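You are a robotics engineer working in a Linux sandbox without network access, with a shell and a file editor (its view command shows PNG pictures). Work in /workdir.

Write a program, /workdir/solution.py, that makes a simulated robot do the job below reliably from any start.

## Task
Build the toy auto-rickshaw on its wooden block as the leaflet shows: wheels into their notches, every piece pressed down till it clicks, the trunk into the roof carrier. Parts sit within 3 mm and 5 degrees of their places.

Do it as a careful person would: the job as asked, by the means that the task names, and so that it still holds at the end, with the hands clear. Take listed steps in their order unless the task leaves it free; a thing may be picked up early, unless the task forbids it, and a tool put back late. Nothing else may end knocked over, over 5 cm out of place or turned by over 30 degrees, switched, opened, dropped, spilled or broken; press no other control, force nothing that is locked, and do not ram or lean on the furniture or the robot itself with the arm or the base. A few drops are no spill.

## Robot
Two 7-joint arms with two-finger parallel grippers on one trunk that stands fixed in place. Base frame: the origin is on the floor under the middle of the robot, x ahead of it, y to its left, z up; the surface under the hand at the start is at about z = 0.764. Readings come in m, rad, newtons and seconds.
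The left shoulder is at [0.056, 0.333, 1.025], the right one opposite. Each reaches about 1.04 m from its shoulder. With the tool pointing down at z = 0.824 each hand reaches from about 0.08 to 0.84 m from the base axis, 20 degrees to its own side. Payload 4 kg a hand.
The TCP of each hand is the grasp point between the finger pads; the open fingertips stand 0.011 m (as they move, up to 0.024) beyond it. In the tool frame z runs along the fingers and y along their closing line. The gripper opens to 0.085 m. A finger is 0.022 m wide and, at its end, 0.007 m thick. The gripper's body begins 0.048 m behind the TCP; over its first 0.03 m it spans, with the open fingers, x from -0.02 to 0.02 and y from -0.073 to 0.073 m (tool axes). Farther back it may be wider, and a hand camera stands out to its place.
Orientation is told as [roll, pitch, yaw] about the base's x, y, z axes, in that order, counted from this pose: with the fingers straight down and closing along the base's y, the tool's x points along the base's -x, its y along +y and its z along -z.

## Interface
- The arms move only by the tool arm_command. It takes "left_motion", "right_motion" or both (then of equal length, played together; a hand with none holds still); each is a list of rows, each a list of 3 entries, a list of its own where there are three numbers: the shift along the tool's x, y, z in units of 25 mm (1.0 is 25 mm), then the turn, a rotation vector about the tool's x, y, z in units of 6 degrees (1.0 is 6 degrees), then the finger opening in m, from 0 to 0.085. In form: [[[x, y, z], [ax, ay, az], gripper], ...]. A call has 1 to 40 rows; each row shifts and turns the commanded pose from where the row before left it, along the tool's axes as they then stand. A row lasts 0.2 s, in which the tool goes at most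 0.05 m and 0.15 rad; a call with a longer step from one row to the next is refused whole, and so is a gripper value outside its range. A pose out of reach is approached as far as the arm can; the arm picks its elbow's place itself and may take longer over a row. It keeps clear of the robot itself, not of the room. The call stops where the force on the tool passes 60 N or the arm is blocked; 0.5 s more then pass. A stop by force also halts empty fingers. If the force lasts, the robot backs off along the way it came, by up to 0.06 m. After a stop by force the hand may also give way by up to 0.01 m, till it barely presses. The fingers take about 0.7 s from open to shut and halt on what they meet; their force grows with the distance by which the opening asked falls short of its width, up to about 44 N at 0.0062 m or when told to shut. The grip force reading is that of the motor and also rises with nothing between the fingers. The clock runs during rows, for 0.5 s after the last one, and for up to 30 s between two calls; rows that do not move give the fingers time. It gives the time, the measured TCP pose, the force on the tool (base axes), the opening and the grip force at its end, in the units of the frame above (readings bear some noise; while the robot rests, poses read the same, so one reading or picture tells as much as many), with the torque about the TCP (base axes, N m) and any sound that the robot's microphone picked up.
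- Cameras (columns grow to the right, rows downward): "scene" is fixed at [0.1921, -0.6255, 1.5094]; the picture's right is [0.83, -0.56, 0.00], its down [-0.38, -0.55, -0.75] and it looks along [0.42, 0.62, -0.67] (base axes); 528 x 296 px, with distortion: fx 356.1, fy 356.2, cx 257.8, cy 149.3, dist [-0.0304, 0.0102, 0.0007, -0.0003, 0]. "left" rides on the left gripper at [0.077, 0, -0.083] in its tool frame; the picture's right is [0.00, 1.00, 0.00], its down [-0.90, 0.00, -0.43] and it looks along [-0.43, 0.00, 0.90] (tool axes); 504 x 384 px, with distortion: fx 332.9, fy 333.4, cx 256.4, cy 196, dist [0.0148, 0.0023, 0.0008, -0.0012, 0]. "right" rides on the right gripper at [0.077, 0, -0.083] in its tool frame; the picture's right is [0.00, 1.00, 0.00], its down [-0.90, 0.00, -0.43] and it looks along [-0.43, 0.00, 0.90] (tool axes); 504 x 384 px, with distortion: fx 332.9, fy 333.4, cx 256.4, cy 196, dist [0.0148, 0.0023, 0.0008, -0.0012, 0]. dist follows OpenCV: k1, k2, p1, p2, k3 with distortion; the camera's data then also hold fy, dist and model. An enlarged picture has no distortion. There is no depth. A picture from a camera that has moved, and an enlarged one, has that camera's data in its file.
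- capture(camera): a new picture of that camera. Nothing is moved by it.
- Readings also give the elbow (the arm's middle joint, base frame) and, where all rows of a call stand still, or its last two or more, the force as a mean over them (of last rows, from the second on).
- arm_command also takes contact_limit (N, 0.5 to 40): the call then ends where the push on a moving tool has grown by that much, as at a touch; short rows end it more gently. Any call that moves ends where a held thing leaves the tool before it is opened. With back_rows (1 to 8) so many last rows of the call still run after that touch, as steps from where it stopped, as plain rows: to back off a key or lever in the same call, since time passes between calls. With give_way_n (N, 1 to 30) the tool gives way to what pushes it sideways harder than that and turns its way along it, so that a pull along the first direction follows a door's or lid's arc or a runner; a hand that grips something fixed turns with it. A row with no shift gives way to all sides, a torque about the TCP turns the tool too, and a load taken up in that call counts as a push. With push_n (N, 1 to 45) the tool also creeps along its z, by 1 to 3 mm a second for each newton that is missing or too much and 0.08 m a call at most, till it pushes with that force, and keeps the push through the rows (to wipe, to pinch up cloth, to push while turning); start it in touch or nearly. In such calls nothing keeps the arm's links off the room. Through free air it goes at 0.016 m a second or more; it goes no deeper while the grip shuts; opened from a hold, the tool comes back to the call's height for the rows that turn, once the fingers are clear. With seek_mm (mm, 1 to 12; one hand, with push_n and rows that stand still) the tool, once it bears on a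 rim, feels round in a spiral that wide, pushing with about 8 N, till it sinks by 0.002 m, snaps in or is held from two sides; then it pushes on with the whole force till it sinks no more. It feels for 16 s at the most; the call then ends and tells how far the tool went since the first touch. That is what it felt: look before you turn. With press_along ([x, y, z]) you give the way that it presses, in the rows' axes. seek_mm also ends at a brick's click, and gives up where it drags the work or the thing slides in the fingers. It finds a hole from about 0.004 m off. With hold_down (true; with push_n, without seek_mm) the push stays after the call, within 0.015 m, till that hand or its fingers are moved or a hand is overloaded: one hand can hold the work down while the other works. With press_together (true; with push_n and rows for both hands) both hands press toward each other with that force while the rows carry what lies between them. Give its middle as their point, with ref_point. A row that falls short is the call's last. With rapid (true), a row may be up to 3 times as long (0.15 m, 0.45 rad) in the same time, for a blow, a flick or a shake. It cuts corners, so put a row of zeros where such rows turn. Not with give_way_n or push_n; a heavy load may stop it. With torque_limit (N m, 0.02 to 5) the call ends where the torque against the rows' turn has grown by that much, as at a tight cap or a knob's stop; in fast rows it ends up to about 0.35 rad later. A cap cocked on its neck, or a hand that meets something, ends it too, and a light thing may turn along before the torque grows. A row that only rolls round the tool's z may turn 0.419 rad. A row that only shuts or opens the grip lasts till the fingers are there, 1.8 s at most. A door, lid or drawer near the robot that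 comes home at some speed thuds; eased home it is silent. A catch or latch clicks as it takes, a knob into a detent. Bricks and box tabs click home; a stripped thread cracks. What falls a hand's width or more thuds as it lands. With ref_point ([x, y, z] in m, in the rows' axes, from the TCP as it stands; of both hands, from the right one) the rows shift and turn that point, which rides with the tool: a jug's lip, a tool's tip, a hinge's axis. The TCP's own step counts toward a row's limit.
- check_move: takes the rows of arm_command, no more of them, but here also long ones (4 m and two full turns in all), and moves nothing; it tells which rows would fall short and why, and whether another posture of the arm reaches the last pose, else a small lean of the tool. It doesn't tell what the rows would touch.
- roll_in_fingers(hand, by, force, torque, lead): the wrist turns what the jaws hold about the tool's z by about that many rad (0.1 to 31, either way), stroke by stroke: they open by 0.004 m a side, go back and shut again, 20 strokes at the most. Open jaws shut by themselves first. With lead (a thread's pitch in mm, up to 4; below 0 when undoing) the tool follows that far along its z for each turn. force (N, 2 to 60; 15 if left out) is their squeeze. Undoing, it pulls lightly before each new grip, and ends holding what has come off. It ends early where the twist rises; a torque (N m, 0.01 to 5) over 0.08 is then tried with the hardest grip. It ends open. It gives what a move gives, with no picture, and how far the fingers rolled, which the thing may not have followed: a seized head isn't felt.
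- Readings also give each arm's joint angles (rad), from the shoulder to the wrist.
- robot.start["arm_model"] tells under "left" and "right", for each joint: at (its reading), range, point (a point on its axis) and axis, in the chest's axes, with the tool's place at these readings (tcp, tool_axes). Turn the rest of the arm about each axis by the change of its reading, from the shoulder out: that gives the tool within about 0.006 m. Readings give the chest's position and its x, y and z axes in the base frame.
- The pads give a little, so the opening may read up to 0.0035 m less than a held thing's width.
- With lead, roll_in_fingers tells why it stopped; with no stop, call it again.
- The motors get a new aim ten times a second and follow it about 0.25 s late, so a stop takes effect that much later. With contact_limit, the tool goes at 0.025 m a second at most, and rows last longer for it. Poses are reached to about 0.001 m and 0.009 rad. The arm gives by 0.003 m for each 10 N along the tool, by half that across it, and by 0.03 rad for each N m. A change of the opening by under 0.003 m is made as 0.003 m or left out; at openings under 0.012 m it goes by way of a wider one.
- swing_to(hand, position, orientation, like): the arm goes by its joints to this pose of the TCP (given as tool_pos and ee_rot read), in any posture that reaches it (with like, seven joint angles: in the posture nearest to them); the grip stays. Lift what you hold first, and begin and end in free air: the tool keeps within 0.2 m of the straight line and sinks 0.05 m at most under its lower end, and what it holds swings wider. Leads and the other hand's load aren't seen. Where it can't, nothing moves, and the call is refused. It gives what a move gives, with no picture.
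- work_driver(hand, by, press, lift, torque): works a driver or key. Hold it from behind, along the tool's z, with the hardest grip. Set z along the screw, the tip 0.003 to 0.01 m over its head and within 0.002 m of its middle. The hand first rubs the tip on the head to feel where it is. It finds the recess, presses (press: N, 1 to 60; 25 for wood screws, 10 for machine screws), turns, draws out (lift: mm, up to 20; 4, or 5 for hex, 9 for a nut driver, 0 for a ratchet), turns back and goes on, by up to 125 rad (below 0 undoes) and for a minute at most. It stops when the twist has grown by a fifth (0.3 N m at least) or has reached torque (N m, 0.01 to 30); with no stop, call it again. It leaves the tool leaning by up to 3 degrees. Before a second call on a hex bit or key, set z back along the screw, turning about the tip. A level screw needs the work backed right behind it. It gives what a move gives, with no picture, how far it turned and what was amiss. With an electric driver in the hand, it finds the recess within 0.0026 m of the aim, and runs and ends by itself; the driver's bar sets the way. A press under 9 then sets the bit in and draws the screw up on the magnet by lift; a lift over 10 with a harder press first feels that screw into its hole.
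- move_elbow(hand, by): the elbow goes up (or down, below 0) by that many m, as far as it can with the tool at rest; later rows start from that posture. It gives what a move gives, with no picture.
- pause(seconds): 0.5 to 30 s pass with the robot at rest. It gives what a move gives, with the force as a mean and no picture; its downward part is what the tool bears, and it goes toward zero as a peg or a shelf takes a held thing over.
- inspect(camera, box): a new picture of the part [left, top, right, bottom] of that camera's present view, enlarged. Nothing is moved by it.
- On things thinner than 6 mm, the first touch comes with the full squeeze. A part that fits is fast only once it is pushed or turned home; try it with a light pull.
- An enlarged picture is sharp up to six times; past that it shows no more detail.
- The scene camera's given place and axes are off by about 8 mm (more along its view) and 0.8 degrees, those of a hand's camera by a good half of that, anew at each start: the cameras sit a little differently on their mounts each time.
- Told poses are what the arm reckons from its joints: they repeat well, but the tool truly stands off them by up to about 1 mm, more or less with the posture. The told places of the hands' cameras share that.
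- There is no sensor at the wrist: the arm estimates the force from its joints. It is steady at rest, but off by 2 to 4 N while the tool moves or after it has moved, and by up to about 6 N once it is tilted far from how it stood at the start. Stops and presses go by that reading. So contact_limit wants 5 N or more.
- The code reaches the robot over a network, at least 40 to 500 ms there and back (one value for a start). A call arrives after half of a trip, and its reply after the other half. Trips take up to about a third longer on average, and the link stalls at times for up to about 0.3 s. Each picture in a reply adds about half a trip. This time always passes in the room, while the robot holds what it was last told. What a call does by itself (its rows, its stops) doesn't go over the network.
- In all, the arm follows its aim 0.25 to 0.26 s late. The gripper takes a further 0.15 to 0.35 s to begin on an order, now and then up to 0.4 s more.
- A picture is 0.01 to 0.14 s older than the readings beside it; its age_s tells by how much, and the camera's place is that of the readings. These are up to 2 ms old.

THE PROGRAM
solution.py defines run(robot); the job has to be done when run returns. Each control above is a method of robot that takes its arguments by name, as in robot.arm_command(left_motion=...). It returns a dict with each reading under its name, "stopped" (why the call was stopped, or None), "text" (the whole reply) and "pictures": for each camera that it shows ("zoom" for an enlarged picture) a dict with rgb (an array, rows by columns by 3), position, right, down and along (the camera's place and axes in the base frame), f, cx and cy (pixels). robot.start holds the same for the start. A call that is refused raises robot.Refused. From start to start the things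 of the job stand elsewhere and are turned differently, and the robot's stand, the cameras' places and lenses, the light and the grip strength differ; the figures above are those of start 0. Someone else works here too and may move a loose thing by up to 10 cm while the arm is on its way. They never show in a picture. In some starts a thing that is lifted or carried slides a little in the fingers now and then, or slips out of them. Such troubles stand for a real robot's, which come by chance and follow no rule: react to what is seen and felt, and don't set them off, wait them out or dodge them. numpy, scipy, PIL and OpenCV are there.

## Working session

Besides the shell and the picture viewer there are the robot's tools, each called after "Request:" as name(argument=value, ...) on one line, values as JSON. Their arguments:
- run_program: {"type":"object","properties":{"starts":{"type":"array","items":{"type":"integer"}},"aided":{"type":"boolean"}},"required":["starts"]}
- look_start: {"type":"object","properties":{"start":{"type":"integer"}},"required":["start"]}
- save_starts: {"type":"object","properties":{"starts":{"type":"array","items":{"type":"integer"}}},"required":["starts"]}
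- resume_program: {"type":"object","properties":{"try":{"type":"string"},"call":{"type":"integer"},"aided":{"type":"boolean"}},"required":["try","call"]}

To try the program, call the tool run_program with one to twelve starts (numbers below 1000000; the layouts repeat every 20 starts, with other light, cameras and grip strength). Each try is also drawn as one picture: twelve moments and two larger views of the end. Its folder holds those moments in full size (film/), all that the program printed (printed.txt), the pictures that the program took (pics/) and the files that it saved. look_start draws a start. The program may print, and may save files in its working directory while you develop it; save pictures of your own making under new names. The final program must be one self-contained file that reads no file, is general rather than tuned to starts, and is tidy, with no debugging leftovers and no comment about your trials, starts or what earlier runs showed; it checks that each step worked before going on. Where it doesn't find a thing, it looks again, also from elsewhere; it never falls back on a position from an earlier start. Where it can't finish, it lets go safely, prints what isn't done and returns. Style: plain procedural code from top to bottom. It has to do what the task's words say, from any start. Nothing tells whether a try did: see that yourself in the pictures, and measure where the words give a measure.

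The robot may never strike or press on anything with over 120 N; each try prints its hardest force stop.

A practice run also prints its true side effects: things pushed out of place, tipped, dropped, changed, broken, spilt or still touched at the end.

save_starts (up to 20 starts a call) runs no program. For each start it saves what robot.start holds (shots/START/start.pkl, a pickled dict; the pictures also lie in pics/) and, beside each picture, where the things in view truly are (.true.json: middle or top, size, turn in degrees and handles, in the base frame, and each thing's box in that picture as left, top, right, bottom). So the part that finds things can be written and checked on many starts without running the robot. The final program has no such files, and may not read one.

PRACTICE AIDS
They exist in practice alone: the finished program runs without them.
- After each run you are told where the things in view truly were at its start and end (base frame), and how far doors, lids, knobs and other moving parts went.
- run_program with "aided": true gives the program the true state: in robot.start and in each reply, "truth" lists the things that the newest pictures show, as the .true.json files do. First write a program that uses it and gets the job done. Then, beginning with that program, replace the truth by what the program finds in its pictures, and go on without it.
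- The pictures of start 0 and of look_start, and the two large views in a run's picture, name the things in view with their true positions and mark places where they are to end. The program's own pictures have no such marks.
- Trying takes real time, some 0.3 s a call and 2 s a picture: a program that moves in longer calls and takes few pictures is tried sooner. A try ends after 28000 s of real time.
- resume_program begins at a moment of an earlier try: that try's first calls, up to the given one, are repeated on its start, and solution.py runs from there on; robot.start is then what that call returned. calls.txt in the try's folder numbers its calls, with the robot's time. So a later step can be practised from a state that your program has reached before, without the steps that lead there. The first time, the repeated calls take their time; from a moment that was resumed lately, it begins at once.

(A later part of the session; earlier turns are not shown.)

Request:
run_program(starts=[40,41,42,43,44,45,46,48,49,50,51,54])

```text
start 40: the program ran to its end; ended at 198 s after 83 calls; force stops 0; side effects: none; picture: runs/015_start40/film.png
truly, at the start (base frame, m): rear axle middle [0.685, 0.071, 0.797], turned -90.0 degrees; front wheel middle [0.624, -0.064, 0.797], turned -4.0 degrees; toy trunk middle [0.585, -0.37, 0.793], turned -90.0 degrees; toy floor middle [0.49, 0.28, 0.798], turned -90.0 degrees; front mudguard middle [0.402, 0.128, 0.783], turned 154.0 degrees; toy headlamp middle [0.605, 0.189, 0.789], turned -90.0 degrees; passenger seat middle [0.596, 0.456, 0.789], turned 85.0 degrees; driver seat middle [0.761, 0.44, 0.78], turned 49.0 degrees; toy handlebar middle [0.605, 0.245, 0.806], turned -90.0 degrees; front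 cowl middle [0.788, -0.264, 0.772], turned 14.0 degrees; toy windscreen middle [0.665, -0.225, 0.796], turned -90.0 degrees; rear shell middle [0.665, -0.359, 0.821], turned -90.0 degrees; grille door middle [0.71, 0.36, 0.817], turned -90.0 degrees; grille door middle [0.67, 0.36, 0.817], turned -90.0 degrees; toy canopy middle [0.49, -0.273, 0.792], turned -90.0 degrees; roof carrier middle [0.732, -0.109, 0.783], turned 156.0 degrees
truly, at the end (base frame, m): rear axle middle [0.685, 0.071, 0.797], turned -90.0 degrees; front wheel middle [0.624, -0.064, 0.797], turned -4.0 degrees; toy trunk middle [0.585, -0.37, 0.793], turned -90.0 degrees; toy floor middle [0.49, 0.28, 0.798], turned -90.0 degrees; front mudguard middle [0.402, 0.128, 0.783], turned 154.0 degrees; toy headlamp middle [0.605, 0.189, 0.789], turned -90.0 degrees; passenger seat middle [0.596, 0.456, 0.789], turned 85.0 degrees; driver seat middle [0.761, 0.44, 0.78], turned 49.0 degrees; toy handlebar middle [0.605, 0.245, 0.806], turned -90.0 degrees; front cowl middle [0.788, -0.264, 0.772], turned 14.0 degrees; toy windscreen middle [0.665, -0.225, 0.796], turned -90.0 degrees; rear shell middle [0.665, -0.359, 0.821], turned -90.0 degrees; grille door middle [0.71, 0.36, 0.817], turned -90.0 degrees; grille door middle [0.67, 0.36, 0.817], turned -90.0 degrees; toy canopy middle [0.49, -0.273, 0.792], turned -90.0 degrees; roof carrier middle [0.732, -0.109, 0.783], turned 156.0 degrees

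start 41: the program ran to its end; ended at 188 s after 81 calls; force stops 0; side effects: none; picture: runs/015_start41/film.png
truly, at the start (base frame, m): rear axle middle [0.848, -0.079, 0.789], turned -2.0 degrees; front wheel middle [0.49, -0.168, 0.797], turned 132.0 degrees; toy trunk middle [0.573, -0.517, 0.786], turned -142.0 degrees; toy floor middle [0.54, 0.18, 0.798], turned -90.0 degrees; front mudguard middle [0.71, 0.054, 0.794], turned 104.0 degrees; toy headlamp middle [0.655, 0.089, 0.789], turned -90.0 degrees; passenger seat middle [0.655, 0.282, 0.804], turned -90.0 degrees; driver seat middle [0.578, 0.348, 0.78], turned 90.0 degrees; toy handlebar middle [0.655, 0.145, 0.806], turned -90.0 degrees; front cowl middle [0.715, -0.375, 0.801], turned -90.0 degrees; toy windscreen middle [0.715, -0.325, 0.796], turned -90.0 degrees; rear shell middle [0.715, -0.459, 0.821], turned -90.0 degrees; grille door middle [0.76, 0.26, 0.817], turned -90.0 degrees; grille door middle [0.72, 0.26, 0.817], turned -90.0 degrees; toy canopy middle [0.54, -0.373, 0.792], turned -90.0 degrees; roof carrier middle [0.715, -0.225, 0.783], turned -90.0 degrees
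truly, at the end (base frame, m): rear axle middle [0.848, -0.079, 0.789], turned -2.0 degrees; front wheel middle [0.49, -0.168, 0.797], turned 132.0 degrees; toy trunk middle [0.573, -0.517, 0.786], turned -142.0 degrees; toy floor middle [0.54, 0.18, 0.798], turned -90.0 degrees; front mudguard middle [0.71, 0.054, 0.794], turned 104.0 degrees; toy headlamp middle [0.655, 0.089, 0.789], turned -90.0 degrees; passenger seat middle [0.655, 0.282, 0.804], turned -90.0 degrees; driver seat middle [0.578, 0.348, 0.78], turned 90.0 degrees; toy handlebar middle [0.655, 0.145, 0.806], turned -90.0 degrees; front cowl middle [0.715, -0.375, 0.801], turned -90.0 degrees; toy windscreen middle [0.715, -0.325, 0.796], turned -90.0 degrees; rear shell middle [0.715, -0.459, 0.821], turned -90.0 degrees; grille door middle [0.76, 0.26, 0.817], turned -90.0 degrees; grille door middle [0.72, 0.26, 0.817], turned -90.0 degrees; toy canopy middle [0.54, -0.373, 0.792], turned -90.0 degrees; roof carrier middle [0.715, -0.225, 0.783], turned -90.0 degrees

start 42: the program ran to its end; ended at 140 s after 63 calls; force stops 0; side effects: none; picture: runs/015_start42/film.png
truly, at the start (base frame, m): rear axle middle [0.735, 0.121, 0.797], turned -90.0 degrees; front wheel middle [0.698, 0.184, 0.797], turned -22.0 degrees; toy trunk middle [0.635, -0.32, 0.793], turned -90.0 degrees; toy floor middle [0.54, 0.33, 0.798], turned -90.0 degrees; front mudguard middle [0.436, 0.014, 0.782], turned -83.0 degrees; toy headlamp middle [0.655, 0.239, 0.789], turned -90.0 degrees; passenger seat middle [0.655, 0.432, 0.804], turned -90.0 degrees; driver seat middle [0.655, 0.35, 0.788], turned -90.0 degrees; toy handlebar middle [0.655, 0.295, 0.806], turned -90.0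 degrees; front cowl middle [0.715, -0.225, 0.801], turned -90.0 degrees; toy windscreen middle [0.715, -0.175, 0.796], turned -90.0 degrees; rear shell middle [0.715, -0.309, 0.821], turned -90.0 degrees; grille door middle [0.76, 0.41, 0.817], turned -90.0 degrees; grille door middle [0.72, 0.41, 0.817], turned -90.0 degrees; toy canopy middle [0.54, -0.223, 0.792], turned -90.0 degrees; roof carrier middle [0.763, -0.062, 0.783], turned 167.0 degrees
truly, at the end (base frame, m): rear axle middle [0.735, 0.121, 0.797], turned -90.0 degrees; front wheel middle [0.698, 0.184, 0.797], turned -22.0 degrees; toy trunk middle [0.635, -0.32, 0.793], turned -90.0 degrees; toy floor middle [0.54, 0.33, 0.798], turned -90.0 degrees; front mudguard middle [0.436, 0.014, 0.782], turned -83.0 degrees; toy headlamp middle [0.655, 0.239, 0.789], turned -90.0 degrees; passenger seat middle [0.655, 0.432, 0.804], turned -90.0 degrees; driver seat middle [0.655, 0.35, 0.788], turned -90.0 degrees; toy handlebar middle [0.655, 0.295, 0.806], turned -90.0 degrees; front cowl middle [0.715, -0.225, 0.801], turned -90.0 degrees; toy windscreen middle [0.715, -0.175, 0.796], turned -90.0 degrees; rear shell middle [0.715, -0.309, 0.821], turned -90.0 degrees; grille door middle [0.76, 0.41, 0.817], turned -90.0 degrees; grille door middle [0.72, 0.41, 0.817], turned -90.0 degrees; toy canopy middle [0.54, -0.223, 0.792], turned -90.0 degrees; roof carrier middle [0.763, -0.062, 0.783], turned 167.0 degrees

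start 43: the program ran to its end; ended at 204 s after 91 calls; force stops 0; side effects: none; picture: runs/015_start43/film.png
truly, at the start (base frame, m): rear axle middle [0.635, -0.029, 0.797], turned -90.0 degrees; front wheel middle [0.399, -0.099, 0.797], turned 174.0 degrees; toy trunk middle [0.496, -0.525, 0.785], turned 78.0 degrees; toy floor middle [0.44, 0.18, 0.798], turned -90.0 degrees; front mudguard middle [0.595, 0.053, 0.794], turned 57.0 degrees; toy headlamp middle [0.563, -0.188, 0.783], turned -109.0 degrees; passenger seat middle [0.555, 0.282, 0.804], turned -90.0 degrees; driver seat middle [0.724, 0.27, 0.776], turned -7.0 degrees; toy handlebar middle [0.555, 0.145, 0.806], turned -90.0 degrees; front cowl middle [0.741, -0.391, 0.772], turned 12.0 degrees; toy windscreen middle [0.615, -0.325, 0.796], turned -90.0 degrees; rear shell middle [0.615, -0.459, 0.821], turned -90.0 degrees; grille door middle [0.66, 0.26, 0.817], turned -90.0 degrees; grille door middle [0.62, 0.26, 0.817], turned -90.0 degrees; toy canopy middle [0.44, -0.373, 0.792], turned -90.0 degrees; roof carrier middle [0.676, -0.241, 0.783], turned -4.0 degrees
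truly, at the end (base frame, m): rear axle middle [0.635, -0.029, 0.797], turned -90.0 degrees; front wheel middle [0.399, -0.099, 0.797], turned 174.0 degrees; toy trunk middle [0.496, -0.525, 0.785], turned 78.0 degrees; toy floor middle [0.44, 0.18, 0.798], turned -90.0 degrees; front mudguard middle [0.595, 0.053, 0.794], turned 57.0 degrees; toy headlamp middle [0.563, -0.188, 0.783], turned -109.0 degrees; passenger seat middle [0.555, 0.282, 0.804], turned -90.0 degrees; driver seat middle [0.724, 0.27, 0.776], turned -7.0 degrees; toy handlebar middle [0.555, 0.145, 0.806], turned -90.0 degrees; toy windscreen middle [0.615, -0.325, 0.796], turned -90.0 degrees; rear shell middle [0.615, -0.459, 0.821], turned -90.0 degrees; grille door middle [0.66, 0.26, 0.817], turned -90.0 degrees; grille door middle [0.62, 0.26, 0.817], turned -90.0 degrees; toy canopy middle [0.44, -0.373, 0.792], turned -90.0 degrees; roof carrier middle [0.676, -0.241, 0.783], turned -4.0 degrees; right tool box catch middle [0.738, -0.777, 0.896], turned to 0.0 degrees (shut 0.0, open 100.0)
truly, parts that move: right tool box catch turns from 0 (shut) to 100 (open) degrees: 0 at the start, 0 to 0 on the way, 0 at the end

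start 44: the program ran to its end; ended at 149 s after 69 calls; force stops 0; side effects: none; picture: runs/015_start44/film.png
truly, at the start (base frame, m): rear axle middle [0.685, -0.079, 0.797], turned -90.0 degrees; front wheel middle [0.624, -0.164, 0.797], turned 157.0 degrees; toy trunk middle [0.585, -0.52, 0.793], turned -90.0 degrees; toy floor middle [0.49, 0.13, 0.798], turned -90.0 degrees; front mudguard middle [0.708, 0.001, 0.794], turned 99.0 degrees; toy headlamp middle [0.605, 0.039, 0.789], turned -90.0 degrees; passenger seat middle [0.561, 0.312, 0.796], turned 81.0 degrees; driver seat middle [0.605, 0.15, 0.788], turned -90.0 degrees; toy handlebar middle [0.605, 0.095, 0.806], turned -90.0 degrees; front cowl middle [0.665, -0.425, 0.801], turned -90.0 degrees; toy windscreen middle [0.665, -0.375, 0.796], turned -90.0 degrees; rear shell middle [0.665, -0.509, 0.821], turned -90.0 degrees; grille door middle [0.71, 0.21, 0.817], turned -90.0 degrees; grille door middle [0.67, 0.21, 0.817], turned -90.0 degrees; toy canopy middle [0.49, -0.423, 0.792], turned -90.0 degrees; roof carrier middle [0.71, -0.245, 0.783], turned 20.0 degrees
truly, at the end (base frame, m): rear axle middle [0.685, -0.079, 0.797], turned -90.0 degrees; front wheel middle [0.624, -0.164, 0.797], turned 157.0 degrees; toy trunk middle [0.585, -0.52, 0.793], turned -90.0 degrees; toy floor middle [0.49, 0.13, 0.798], turned -90.0 degrees; front mudguard middle [0.708, 0.001, 0.794], turned 99.0 degrees; toy headlamp middle [0.605, 0.039, 0.789], turned -90.0 degrees; passenger seat middle [0.561, 0.312, 0.796], turned 81.0 degrees; driver seat middle [0.605, 0.15, 0.788], turned -90.0 degrees; toy handlebar middle [0.605, 0.095, 0.806], turned -90.0 degrees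; front cowl middle [0.665, -0.425, 0.801], turned -90.0 degrees; toy windscreen middle [0.665, -0.375, 0.796], turned -90.0 degrees; rear shell middle [0.665, -0.509, 0.821], turned -90.0 degrees; grille door middle [0.71, 0.21, 0.817], turned -90.0 degrees; grille door middle [0.67, 0.21, 0.817], turned -90.0 degrees; toy canopy middle [0.49, -0.423, 0.792], turned -90.0 degrees; roof carrier middle [0.71, -0.245, 0.783], turned 20.0 degrees

start 45: the program ran to its end; ended at 133 s after 69 calls; force stops 0; side effects: none; picture: runs/015_start45/film.png
truly, at the start (base frame, m): rear axle middle [0.635, 0.121, 0.797], turned -90.0 degrees; front wheel middle [0.587, 0.011, 0.797], turned 44.0 degrees; toy trunk middle [0.535, -0.32, 0.793], turned -90.0 degrees; toy floor middle [0.44, 0.33, 0.798], turned -90.0 degrees; front mudguard middle [0.635, 0.22, 0.794], turned -90.0 degrees; toy headlamp middle [0.555, 0.239, 0.789], turned -90.0 degrees; passenger seat middle [0.726, 0.455, 0.789], turned 0.0 degrees; driver seat middle [0.555, 0.35, 0.788], turned -90.0 degrees; toy handlebar middle [0.555, 0.295, 0.806], turned -90.0 degrees; front cowl middle [0.738, -0.251, 0.772], turned -176.0 degrees; toy windscreen middle [0.615, -0.175, 0.796], turned -90.0 degrees; rear shell middle [0.615, -0.309, 0.821], turned -90.0 degrees; grille door middle [0.66, 0.41, 0.817], turned -90.0 degrees; grille door middle [0.62, 0.41, 0.817], turned -90.0 degrees; toy canopy middle [0.44, -0.223, 0.792], turned -90.0 degrees; roof carrier middle [0.682, -0.03, 0.782], turned 117.0 degrees
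truly, at the end (base frame, m): rear axle middle [0.635, 0.121, 0.797], turned -90.0 degrees; front wheel middle [0.587, 0.011, 0.797], turned 44.0 degrees; toy floor middle [0.44, 0.33, 0.798], turned -90.0 degrees; front mudguard middle [0.635, 0.22, 0.794], turned -90.0 degrees; toy headlamp middle [0.555, 0.239, 0.789], turned -90.0 degrees; passenger seat middle [0.726, 0.455, 0.789], turned 0.0 degrees; driver seat middle [0.555, 0.35, 0.788], turned -90.0 degrees; toy handlebar middle [0.555, 0.295, 0.806], turned -90.0 degrees; front cowl middle [0.738, -0.251, 0.772], turned -176.0 degrees; toy windscreen middle [0.615, -0.175, 0.796], turned -90.0 degrees; grille door middle [0.66, 0.41, 0.817], turned -90.0 degrees; grille door middle [0.62, 0.41, 0.817], turned -90.0 degrees; roof carrier middle [0.682, -0.03, 0.782], turned 117.0 degrees; toy parts board middle [0.535, 0.06, 0.779], turned -90.0 degrees; toy frame middle [0.49, 0.058, 0.797], turned -90.0 degrees; toy leaflet middle [0.86, 0.063, 0.897], turned -90.0 degrees

start 46: the program ran to its end; ended at 236 s after 89 calls; force stops 0; side effects: none; picture: runs/015_start46/film.png
truly, at the start (base frame, m): rear axle middle [0.685, -0.029, 0.797], turned -90.0 degrees; front wheel middle [0.63, -0.114, 0.797], turned 44.0 degrees; toy trunk middle [0.568, -0.521, 0.782], turned -180.0 degrees; toy floor middle [0.49, 0.18, 0.798], turned -90.0 degrees; front mudguard middle [0.671, 0.049, 0.793], turned 165.0 degrees; toy headlamp middle [0.605, 0.089, 0.789], turned -90.0 degrees; passenger seat middle [0.605, 0.282, 0.804], turned -90.0 degrees; driver seat middle [0.653, 0.347, 0.78], turned 90.0 degrees; toy handlebar middle [0.605, 0.145, 0.806], turned -90.0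 degrees; front cowl middle [0.77, -0.431, 0.777], turned 0.0 degrees; toy windscreen middle [0.665, -0.325, 0.796], turned -90.0 degrees; rear shell middle [0.665, -0.459, 0.821], turned -90.0 degrees; grille door middle [0.71, 0.26, 0.817], turned -90.0 degrees; grille door middle [0.67, 0.26, 0.817], turned -90.0 degrees; toy canopy middle [0.483, -0.386, 0.792], turned -15.0 degrees; roof carrier middle [0.621, -0.236, 0.783], turned -91.0 degrees
truly, at the end (base frame, m): rear axle middle [0.685, -0.029, 0.797], turned -90.0 degrees; front wheel middle [0.63, -0.114, 0.797], turned 44.0 degrees; toy trunk middle [0.568, -0.521, 0.782], turned -180.0 degrees; toy floor middle [0.49, 0.18, 0.798], turned -90.0 degrees; front mudguard middle [0.671, 0.049, 0.793], turned 165.0 degrees; toy headlamp middle [0.605, 0.089, 0.789], turned -90.0 degrees; passenger seat middle [0.605, 0.282, 0.804], turned -90.0 degrees; driver seat middle [0.653, 0.347, 0.78], turned 90.0 degrees; toy handlebar middle [0.605, 0.145, 0.806], turned -90.0 degrees; front cowl middle [0.77, -0.431, 0.777], turned 0.0 degrees; toy windscreen middle [0.665, -0.325, 0.796], turned -90.0 degrees; rear shell middle [0.665, -0.459, 0.821], turned -90.0 degrees; grille door middle [0.71, 0.26, 0.817], turned -90.0 degrees; grille door middle [0.67, 0.26, 0.817], turned -90.0 degrees; toy canopy middle [0.483, -0.386, 0.792], turned -15.0 degrees; roof carrier middle [0.621, -0.236, 0.783], turned -91.0 degrees

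start 48: the program ran to its end; ended at 201 s after 83 calls; force stops 0; side effects: none; picture: runs/015_start48/film.png
truly, at the start (base frame, m): rear axle middle [0.749, 0.135, 0.797], turned 179.0 degrees; front wheel middle [0.783, -0.027, 0.781], turned 44.0 degrees; toy trunk middle [0.59, -0.225, 0.793], turned 93.0 degrees; toy floor middle [0.49, 0.33, 0.798], turned -90.0 degrees; front mudguard middle [0.662, 0.187, 0.792], turned 130.0 degrees; toy headlamp middle [0.496, 0.498, 0.773], turned -31.0 degrees; passenger seat middle [0.605, 0.432, 0.804], turned -90.0 degrees; driver seat middle [0.766, 0.462, 0.778], turned -11.0 degrees; toy handlebar middle [0.605, 0.295, 0.806], turned -90.0 degrees; front cowl middle [0.665, -0.225, 0.801], turned -90.0 degrees; toy windscreen middle [0.665, -0.175, 0.796], turned -90.0 degrees; rear shell middle [0.665, -0.309, 0.821], turned -90.0 degrees; grille door middle [0.71, 0.41, 0.817], turned -90.0 degrees; grille door middle [0.67, 0.41, 0.817], turned -90.0 degrees; toy canopy middle [0.49, -0.223, 0.792], turned -90.0 degrees; roof carrier middle [0.665, -0.075, 0.783], turned -90.0 degrees
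truly, at the end (base frame, m): rear axle middle [0.749, 0.135, 0.797], turned 179.0 degrees; toy trunk middle [0.59, -0.225, 0.793], turned 93.0 degrees; toy floor middle [0.49, 0.33, 0.798], turned -90.0 degrees; front mudguard middle [0.662, 0.187, 0.792], turned 130.0 degrees; toy headlamp middle [0.496, 0.498, 0.773], turned -31.0 degrees; passenger seat middle [0.605, 0.432, 0.804], turned -90.0 degrees; driver seat middle [0.766, 0.462, 0.778], turned -11.0 degrees; toy handlebar middle [0.605, 0.295, 0.806], turned -90.0 degrees; front cowl middle [0.665, -0.225, 0.801], turned -90.0 degrees; toy windscreen middle [0.665, -0.175, 0.796], turned -90.0 degrees; rear shell middle [0.665, -0.309, 0.821], turned -90.0 degrees; grille door middle [0.71, 0.41, 0.817], turned -90.0 degrees; grille door middle [0.67, 0.41, 0.817], turned -90.0 degrees; toy canopy middle [0.49, -0.223, 0.792], turned -90.0 degrees; roof carrier middle [0.665, -0.075, 0.783], turned -90.0 degrees; toy frame middle [0.54, 0.058, 0.797], turned -90.0 degrees

start 49: the program ran to its end; ended at 291 s after 109 calls; force stops 0; side effects: none; picture: runs/015_start49/film.png
truly, at the start (base frame, m): rear axle middle [0.685, -0.029, 0.797], turned -90.0 degrees; front wheel middle [0.638, -0.119, 0.797], turned -12.0 degrees; toy trunk middle [0.531, -0.521, 0.782], turned 180.0 degrees; toy floor middle [0.49, 0.18, 0.798], turned -90.0 degrees; front mudguard middle [0.731, 0.082, 0.794], turned 114.0 degrees; toy headlamp middle [0.605, 0.089, 0.789], turned -90.0 degrees; passenger seat middle [0.605, 0.282, 0.804], turned -90.0 degrees; driver seat middle [0.769, 0.231, 0.778], turned -9.0 degrees; toy handlebar middle [0.605, 0.145, 0.806], turned -90.0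 degrees; front cowl middle [0.665, -0.375, 0.801], turned -90.0 degrees; toy windscreen middle [0.665, -0.325, 0.796], turned -90.0 degrees; rear shell middle [0.665, -0.459, 0.821], turned -90.0 degrees; grille door middle [0.71, 0.26, 0.817], turned -90.0 degrees; grille door middle [0.67, 0.26, 0.817], turned -90.0 degrees; toy canopy middle [0.49, -0.373, 0.792], turned -90.0 degrees; roof carrier middle [0.734, -0.203, 0.782], turned 5.0 degrees
truly, at the end (base frame, m): rear axle middle [0.685, -0.029, 0.797], turned -90.0 degrees; front wheel middle [0.638, -0.119, 0.797], turned -12.0 degrees; toy trunk middle [0.531, -0.521, 0.782], turned 180.0 degrees; toy floor middle [0.49, 0.18, 0.798], turned -90.0 degrees; front mudguard middle [0.731, 0.082, 0.794], turned 114.0 degrees; toy headlamp middle [0.605, 0.089, 0.789], turned -90.0 degrees; passenger seat middle [0.605, 0.282, 0.804], turned -90.0 degrees; driver seat middle [0.769, 0.231, 0.778], turned -9.0 degrees; toy handlebar middle [0.605, 0.145, 0.806], turned -90.0 degrees; front cowl middle [0.665, -0.375, 0.801], turned -90.0 degrees; toy windscreen middle [0.665, -0.325, 0.796], turned -90.0 degrees; rear shell middle [0.665, -0.459, 0.821], turned -90.0 degrees; grille door middle [0.71, 0.26, 0.817], turned -90.0 degrees; grille door middle [0.67, 0.26, 0.817], turned -90.0 degrees; toy canopy middle [0.49, -0.373, 0.792], turned -90.0 degrees; roof carrier middle [0.734, -0.203, 0.782], turned 5.0 degrees

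start 50: the program ran to its end; ended at 153 s after 71 calls; force stops 0; side effects: none; picture: runs/015_start50/film.png
truly, at the start (base frame, m): rear axle middle [0.685, -0.029, 0.797], turned -90.0 degrees; front wheel middle [0.734, -0.132, 0.797], turned 177.0 degrees; toy trunk middle [0.585, -0.47, 0.793], turned -90.0 degrees; toy floor middle [0.49, 0.18, 0.798], turned -90.0 degrees; front mudguard middle [0.668, 0.07, 0.794], turned 130.0 degrees; toy headlamp middle [0.605, 0.089, 0.789], turned -90.0 degrees; passenger seat middle [0.605, 0.282, 0.804], turned -90.0 degrees; driver seat middle [0.605, 0.2, 0.788], turned -90.0 degrees; toy handlebar middle [0.605, 0.145, 0.806], turned -90.0 degrees; front cowl middle [0.783, -0.392, 0.772], turned -3.0 degrees; toy windscreen middle [0.665, -0.325, 0.796], turned -90.0 degrees; rear shell middle [0.665, -0.459, 0.821], turned -90.0 degrees; grille door middle [0.71, 0.26, 0.817], turned -90.0 degrees; grille door middle [0.67, 0.26, 0.817], turned -90.0 degrees; toy canopy middle [0.49, -0.373, 0.792], turned -90.0 degrees; roof carrier middle [0.631, -0.182, 0.783], turned -63.0 degrees
truly, at the end (base frame, m): rear axle middle [0.685, -0.029, 0.797], turned -90.0 degrees; front wheel middle [0.734, -0.132, 0.797], turned 177.0 degrees; toy trunk middle [0.585, -0.47, 0.793], turned -90.0 degrees; toy floor middle [0.49, 0.18, 0.798], turned -90.0 degrees; front mudguard middle [0.668, 0.07, 0.794], turned 130.0 degrees; toy headlamp middle [0.605, 0.089, 0.789], turned -90.0 degrees; passenger seat middle [0.605, 0.282, 0.804], turned -90.0 degrees; driver seat middle [0.605, 0.2, 0.788], turned -90.0 degrees; toy handlebar middle [0.605, 0.145, 0.806], turned -90.0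 degrees; toy windscreen middle [0.665, -0.325, 0.796], turned -90.0 degrees; rear shell middle [0.665, -0.459, 0.821], turned -90.0 degrees; grille door middle [0.71, 0.26, 0.817], turned -90.0 degrees; grille door middle [0.67, 0.26, 0.817], turned -90.0 degrees; toy canopy middle [0.49, -0.373, 0.792], turned -90.0 degrees; roof carrier middle [0.631, -0.182, 0.783], turned -63.0 degrees; toy frame middle [0.54, -0.092, 0.797], turned -90.0 degrees

start 51: the program ran to its end; ended at 237 s after 95 calls; force stops 0; side effects: none; picture: runs/015_start51/film.png
truly, at the start (base frame, m): rear axle middle [0.716, 0.092, 0.793], turned -84.0 degrees; front wheel middle [0.626, -0.055, 0.797], turned 134.0 degrees; toy trunk middle [0.585, -0.328, 0.793], turned 78.0 degrees; toy floor middle [0.49, 0.23, 0.798], turned -90.0 degrees; front mudguard middle [0.414, -0.059, 0.786], turned -38.0 degrees; toy headlamp middle [0.605, 0.139, 0.789], turned -90.0 degrees; passenger seat middle [0.768, 0.394, 0.789], turned 23.0 degrees; driver seat middle [0.604, 0.329, 0.788], turned -1.0 degrees; toy handlebar middle [0.605, 0.195, 0.806], turned -90.0 degrees; front cowl middle [0.775, -0.342, 0.776], turned 1.0 degrees; toy windscreen middle [0.665, -0.275, 0.796], turned -90.0 degrees; rear shell middle [0.665, -0.409, 0.821], turned -90.0 degrees; grille door middle [0.71, 0.31, 0.817], turned -90.0 degrees; grille door middle [0.67, 0.31, 0.817], turned -90.0 degrees; toy canopy middle [0.49, -0.323, 0.792], turned -90.0 degrees; roof carrier middle [0.731, -0.15, 0.782], turned -103.0 degrees
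truly, at the end (base frame, m): rear axle middle [0.716, 0.092, 0.793], turned -84.0 degrees; front wheel middle [0.626, -0.055, 0.797], turned 134.0 degrees; toy trunk middle [0.585, -0.328, 0.793], turned 78.0 degrees; toy floor middle [0.49, 0.23, 0.798], turned -90.0 degrees; front mudguard middle [0.414, -0.059, 0.786], turned -38.0 degrees; toy headlamp middle [0.605, 0.139, 0.789], turned -90.0 degrees; passenger seat middle [0.768, 0.394, 0.789], turned 23.0 degrees; driver seat middle [0.604, 0.329, 0.788], turned -1.0 degrees; toy handlebar middle [0.605, 0.195, 0.806], turned -90.0 degrees; front cowl middle [0.775, -0.342, 0.776], turned 1.0 degrees; toy windscreen middle [0.665, -0.275, 0.796], turned -90.0 degrees; rear shell middle [0.665, -0.409, 0.821], turned -90.0 degrees; grille door middle [0.71, 0.31, 0.817], turned -90.0 degrees; grille door middle [0.67, 0.31, 0.817], turned -90.0 degrees; toy canopy middle [0.49, -0.323, 0.792], turned -90.0 degrees; roof carrier middle [0.731, -0.15, 0.782], turned -103.0 degrees

start 54: the program ran to its end; ended at 150 s after 65 calls; force stops 0; side effects: none; picture: runs/015_start54/film.png
truly, at the start (base frame, m): rear axle middle [0.735, 0.071, 0.797], turned -90.0 degrees; front wheel middle [0.485, -0.047, 0.797], turned -176.0 degrees; toy trunk middle [0.635, -0.37, 0.793], turned -90.0 degrees; toy floor middle [0.54, 0.28, 0.798], turned -90.0 degrees; front mudguard middle [0.735, 0.17, 0.794], turned -90.0 degrees; toy headlamp middle [0.655, 0.189, 0.789], turned -90.0 degrees; passenger seat middle [0.655, 0.382, 0.804], turned -90.0 degrees; driver seat middle [0.656, 0.445, 0.78], turned 88.0 degrees; toy handlebar middle [0.655, 0.245, 0.806], turned -90.0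 degrees; front cowl middle [0.715, -0.275, 0.801], turned -90.0 degrees; toy windscreen middle [0.715, -0.225, 0.796], turned -90.0 degrees; rear shell middle [0.715, -0.359, 0.821], turned -90.0 degrees; grille door middle [0.76, 0.36, 0.817], turned -90.0 degrees; grille door middle [0.72, 0.36, 0.817], turned -90.0 degrees; toy canopy middle [0.54, -0.273, 0.792], turned -90.0 degrees; roof carrier middle [0.777, -0.108, 0.783], turned -35.0 degrees
truly, at the end (base frame, m): rear axle middle [0.735, 0.071, 0.797], turned -90.0 degrees; front wheel middle [0.485, -0.047, 0.797], turned -176.0 degrees; toy trunk middle [0.635, -0.37, 0.793], turned -90.0 degrees; toy floor middle [0.54, 0.28, 0.798], turned -90.0 degrees; front mudguard middle [0.735, 0.17, 0.794], turned -90.0 degrees; toy headlamp middle [0.655, 0.189, 0.789], turned -90.0 degrees; passenger seat middle [0.655, 0.382, 0.804], turned -90.0 degrees; driver seat middle [0.656, 0.445, 0.78], turned 88.0 degrees; toy handlebar middle [0.655, 0.245, 0.806], turned -90.0 degrees; front cowl middle [0.715, -0.275, 0.801], turned -90.0 degrees; toy windscreen middle [0.715, -0.225, 0.796], turned -90.0 degrees; rear shell middle [0.715, -0.359, 0.821], turned -90.0 degrees; grille door middle [0.76, 0.36, 0.817], turned -90.0 degrees; grille door middle [0.72, 0.36, 0.817], turned -90.0 degrees; toy canopy middle [0.54, -0.273, 0.792], turned -90.0 degrees; roof carrier middle [0.777, -0.108, 0.783], turned -35.0 degrees
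```

```bash
cd /workdir && ls && wc -l src/*.py
```

```text
base0.py
base1.py
build.sh
bundle.pkl
bundle.py
cache
cal13.pkl
calib0.py
fitm.py
h.py
mont.py
o1
o2
ortho.py
params.json
pics
pm.py
rect.py
runs
shots
show.py
solution.py
src
start0
stitch.py
sv.py
t1.py
t10.py
t11.py
t12.py
t2.py
t3.py
t4.py
t5.py
t6.py
t7.py
t8.py
t9.py
tab.py
tab.txt
x_collect.py
x_dev.py
x_study.py
   17 src/0_head.py
  243 src/a_geo.py
  230 src/b_models.py
  114 src/c_edge.py
  192 src/d_arm.py
   76 src/e_cam.py
   60 src/f_colour.py
   28 src/f_world.py
   96 src/g_scan.py
   64 src/h_cal.py
  124 src/i_find.py
  159 src/j_survey.py
 1403 total
```

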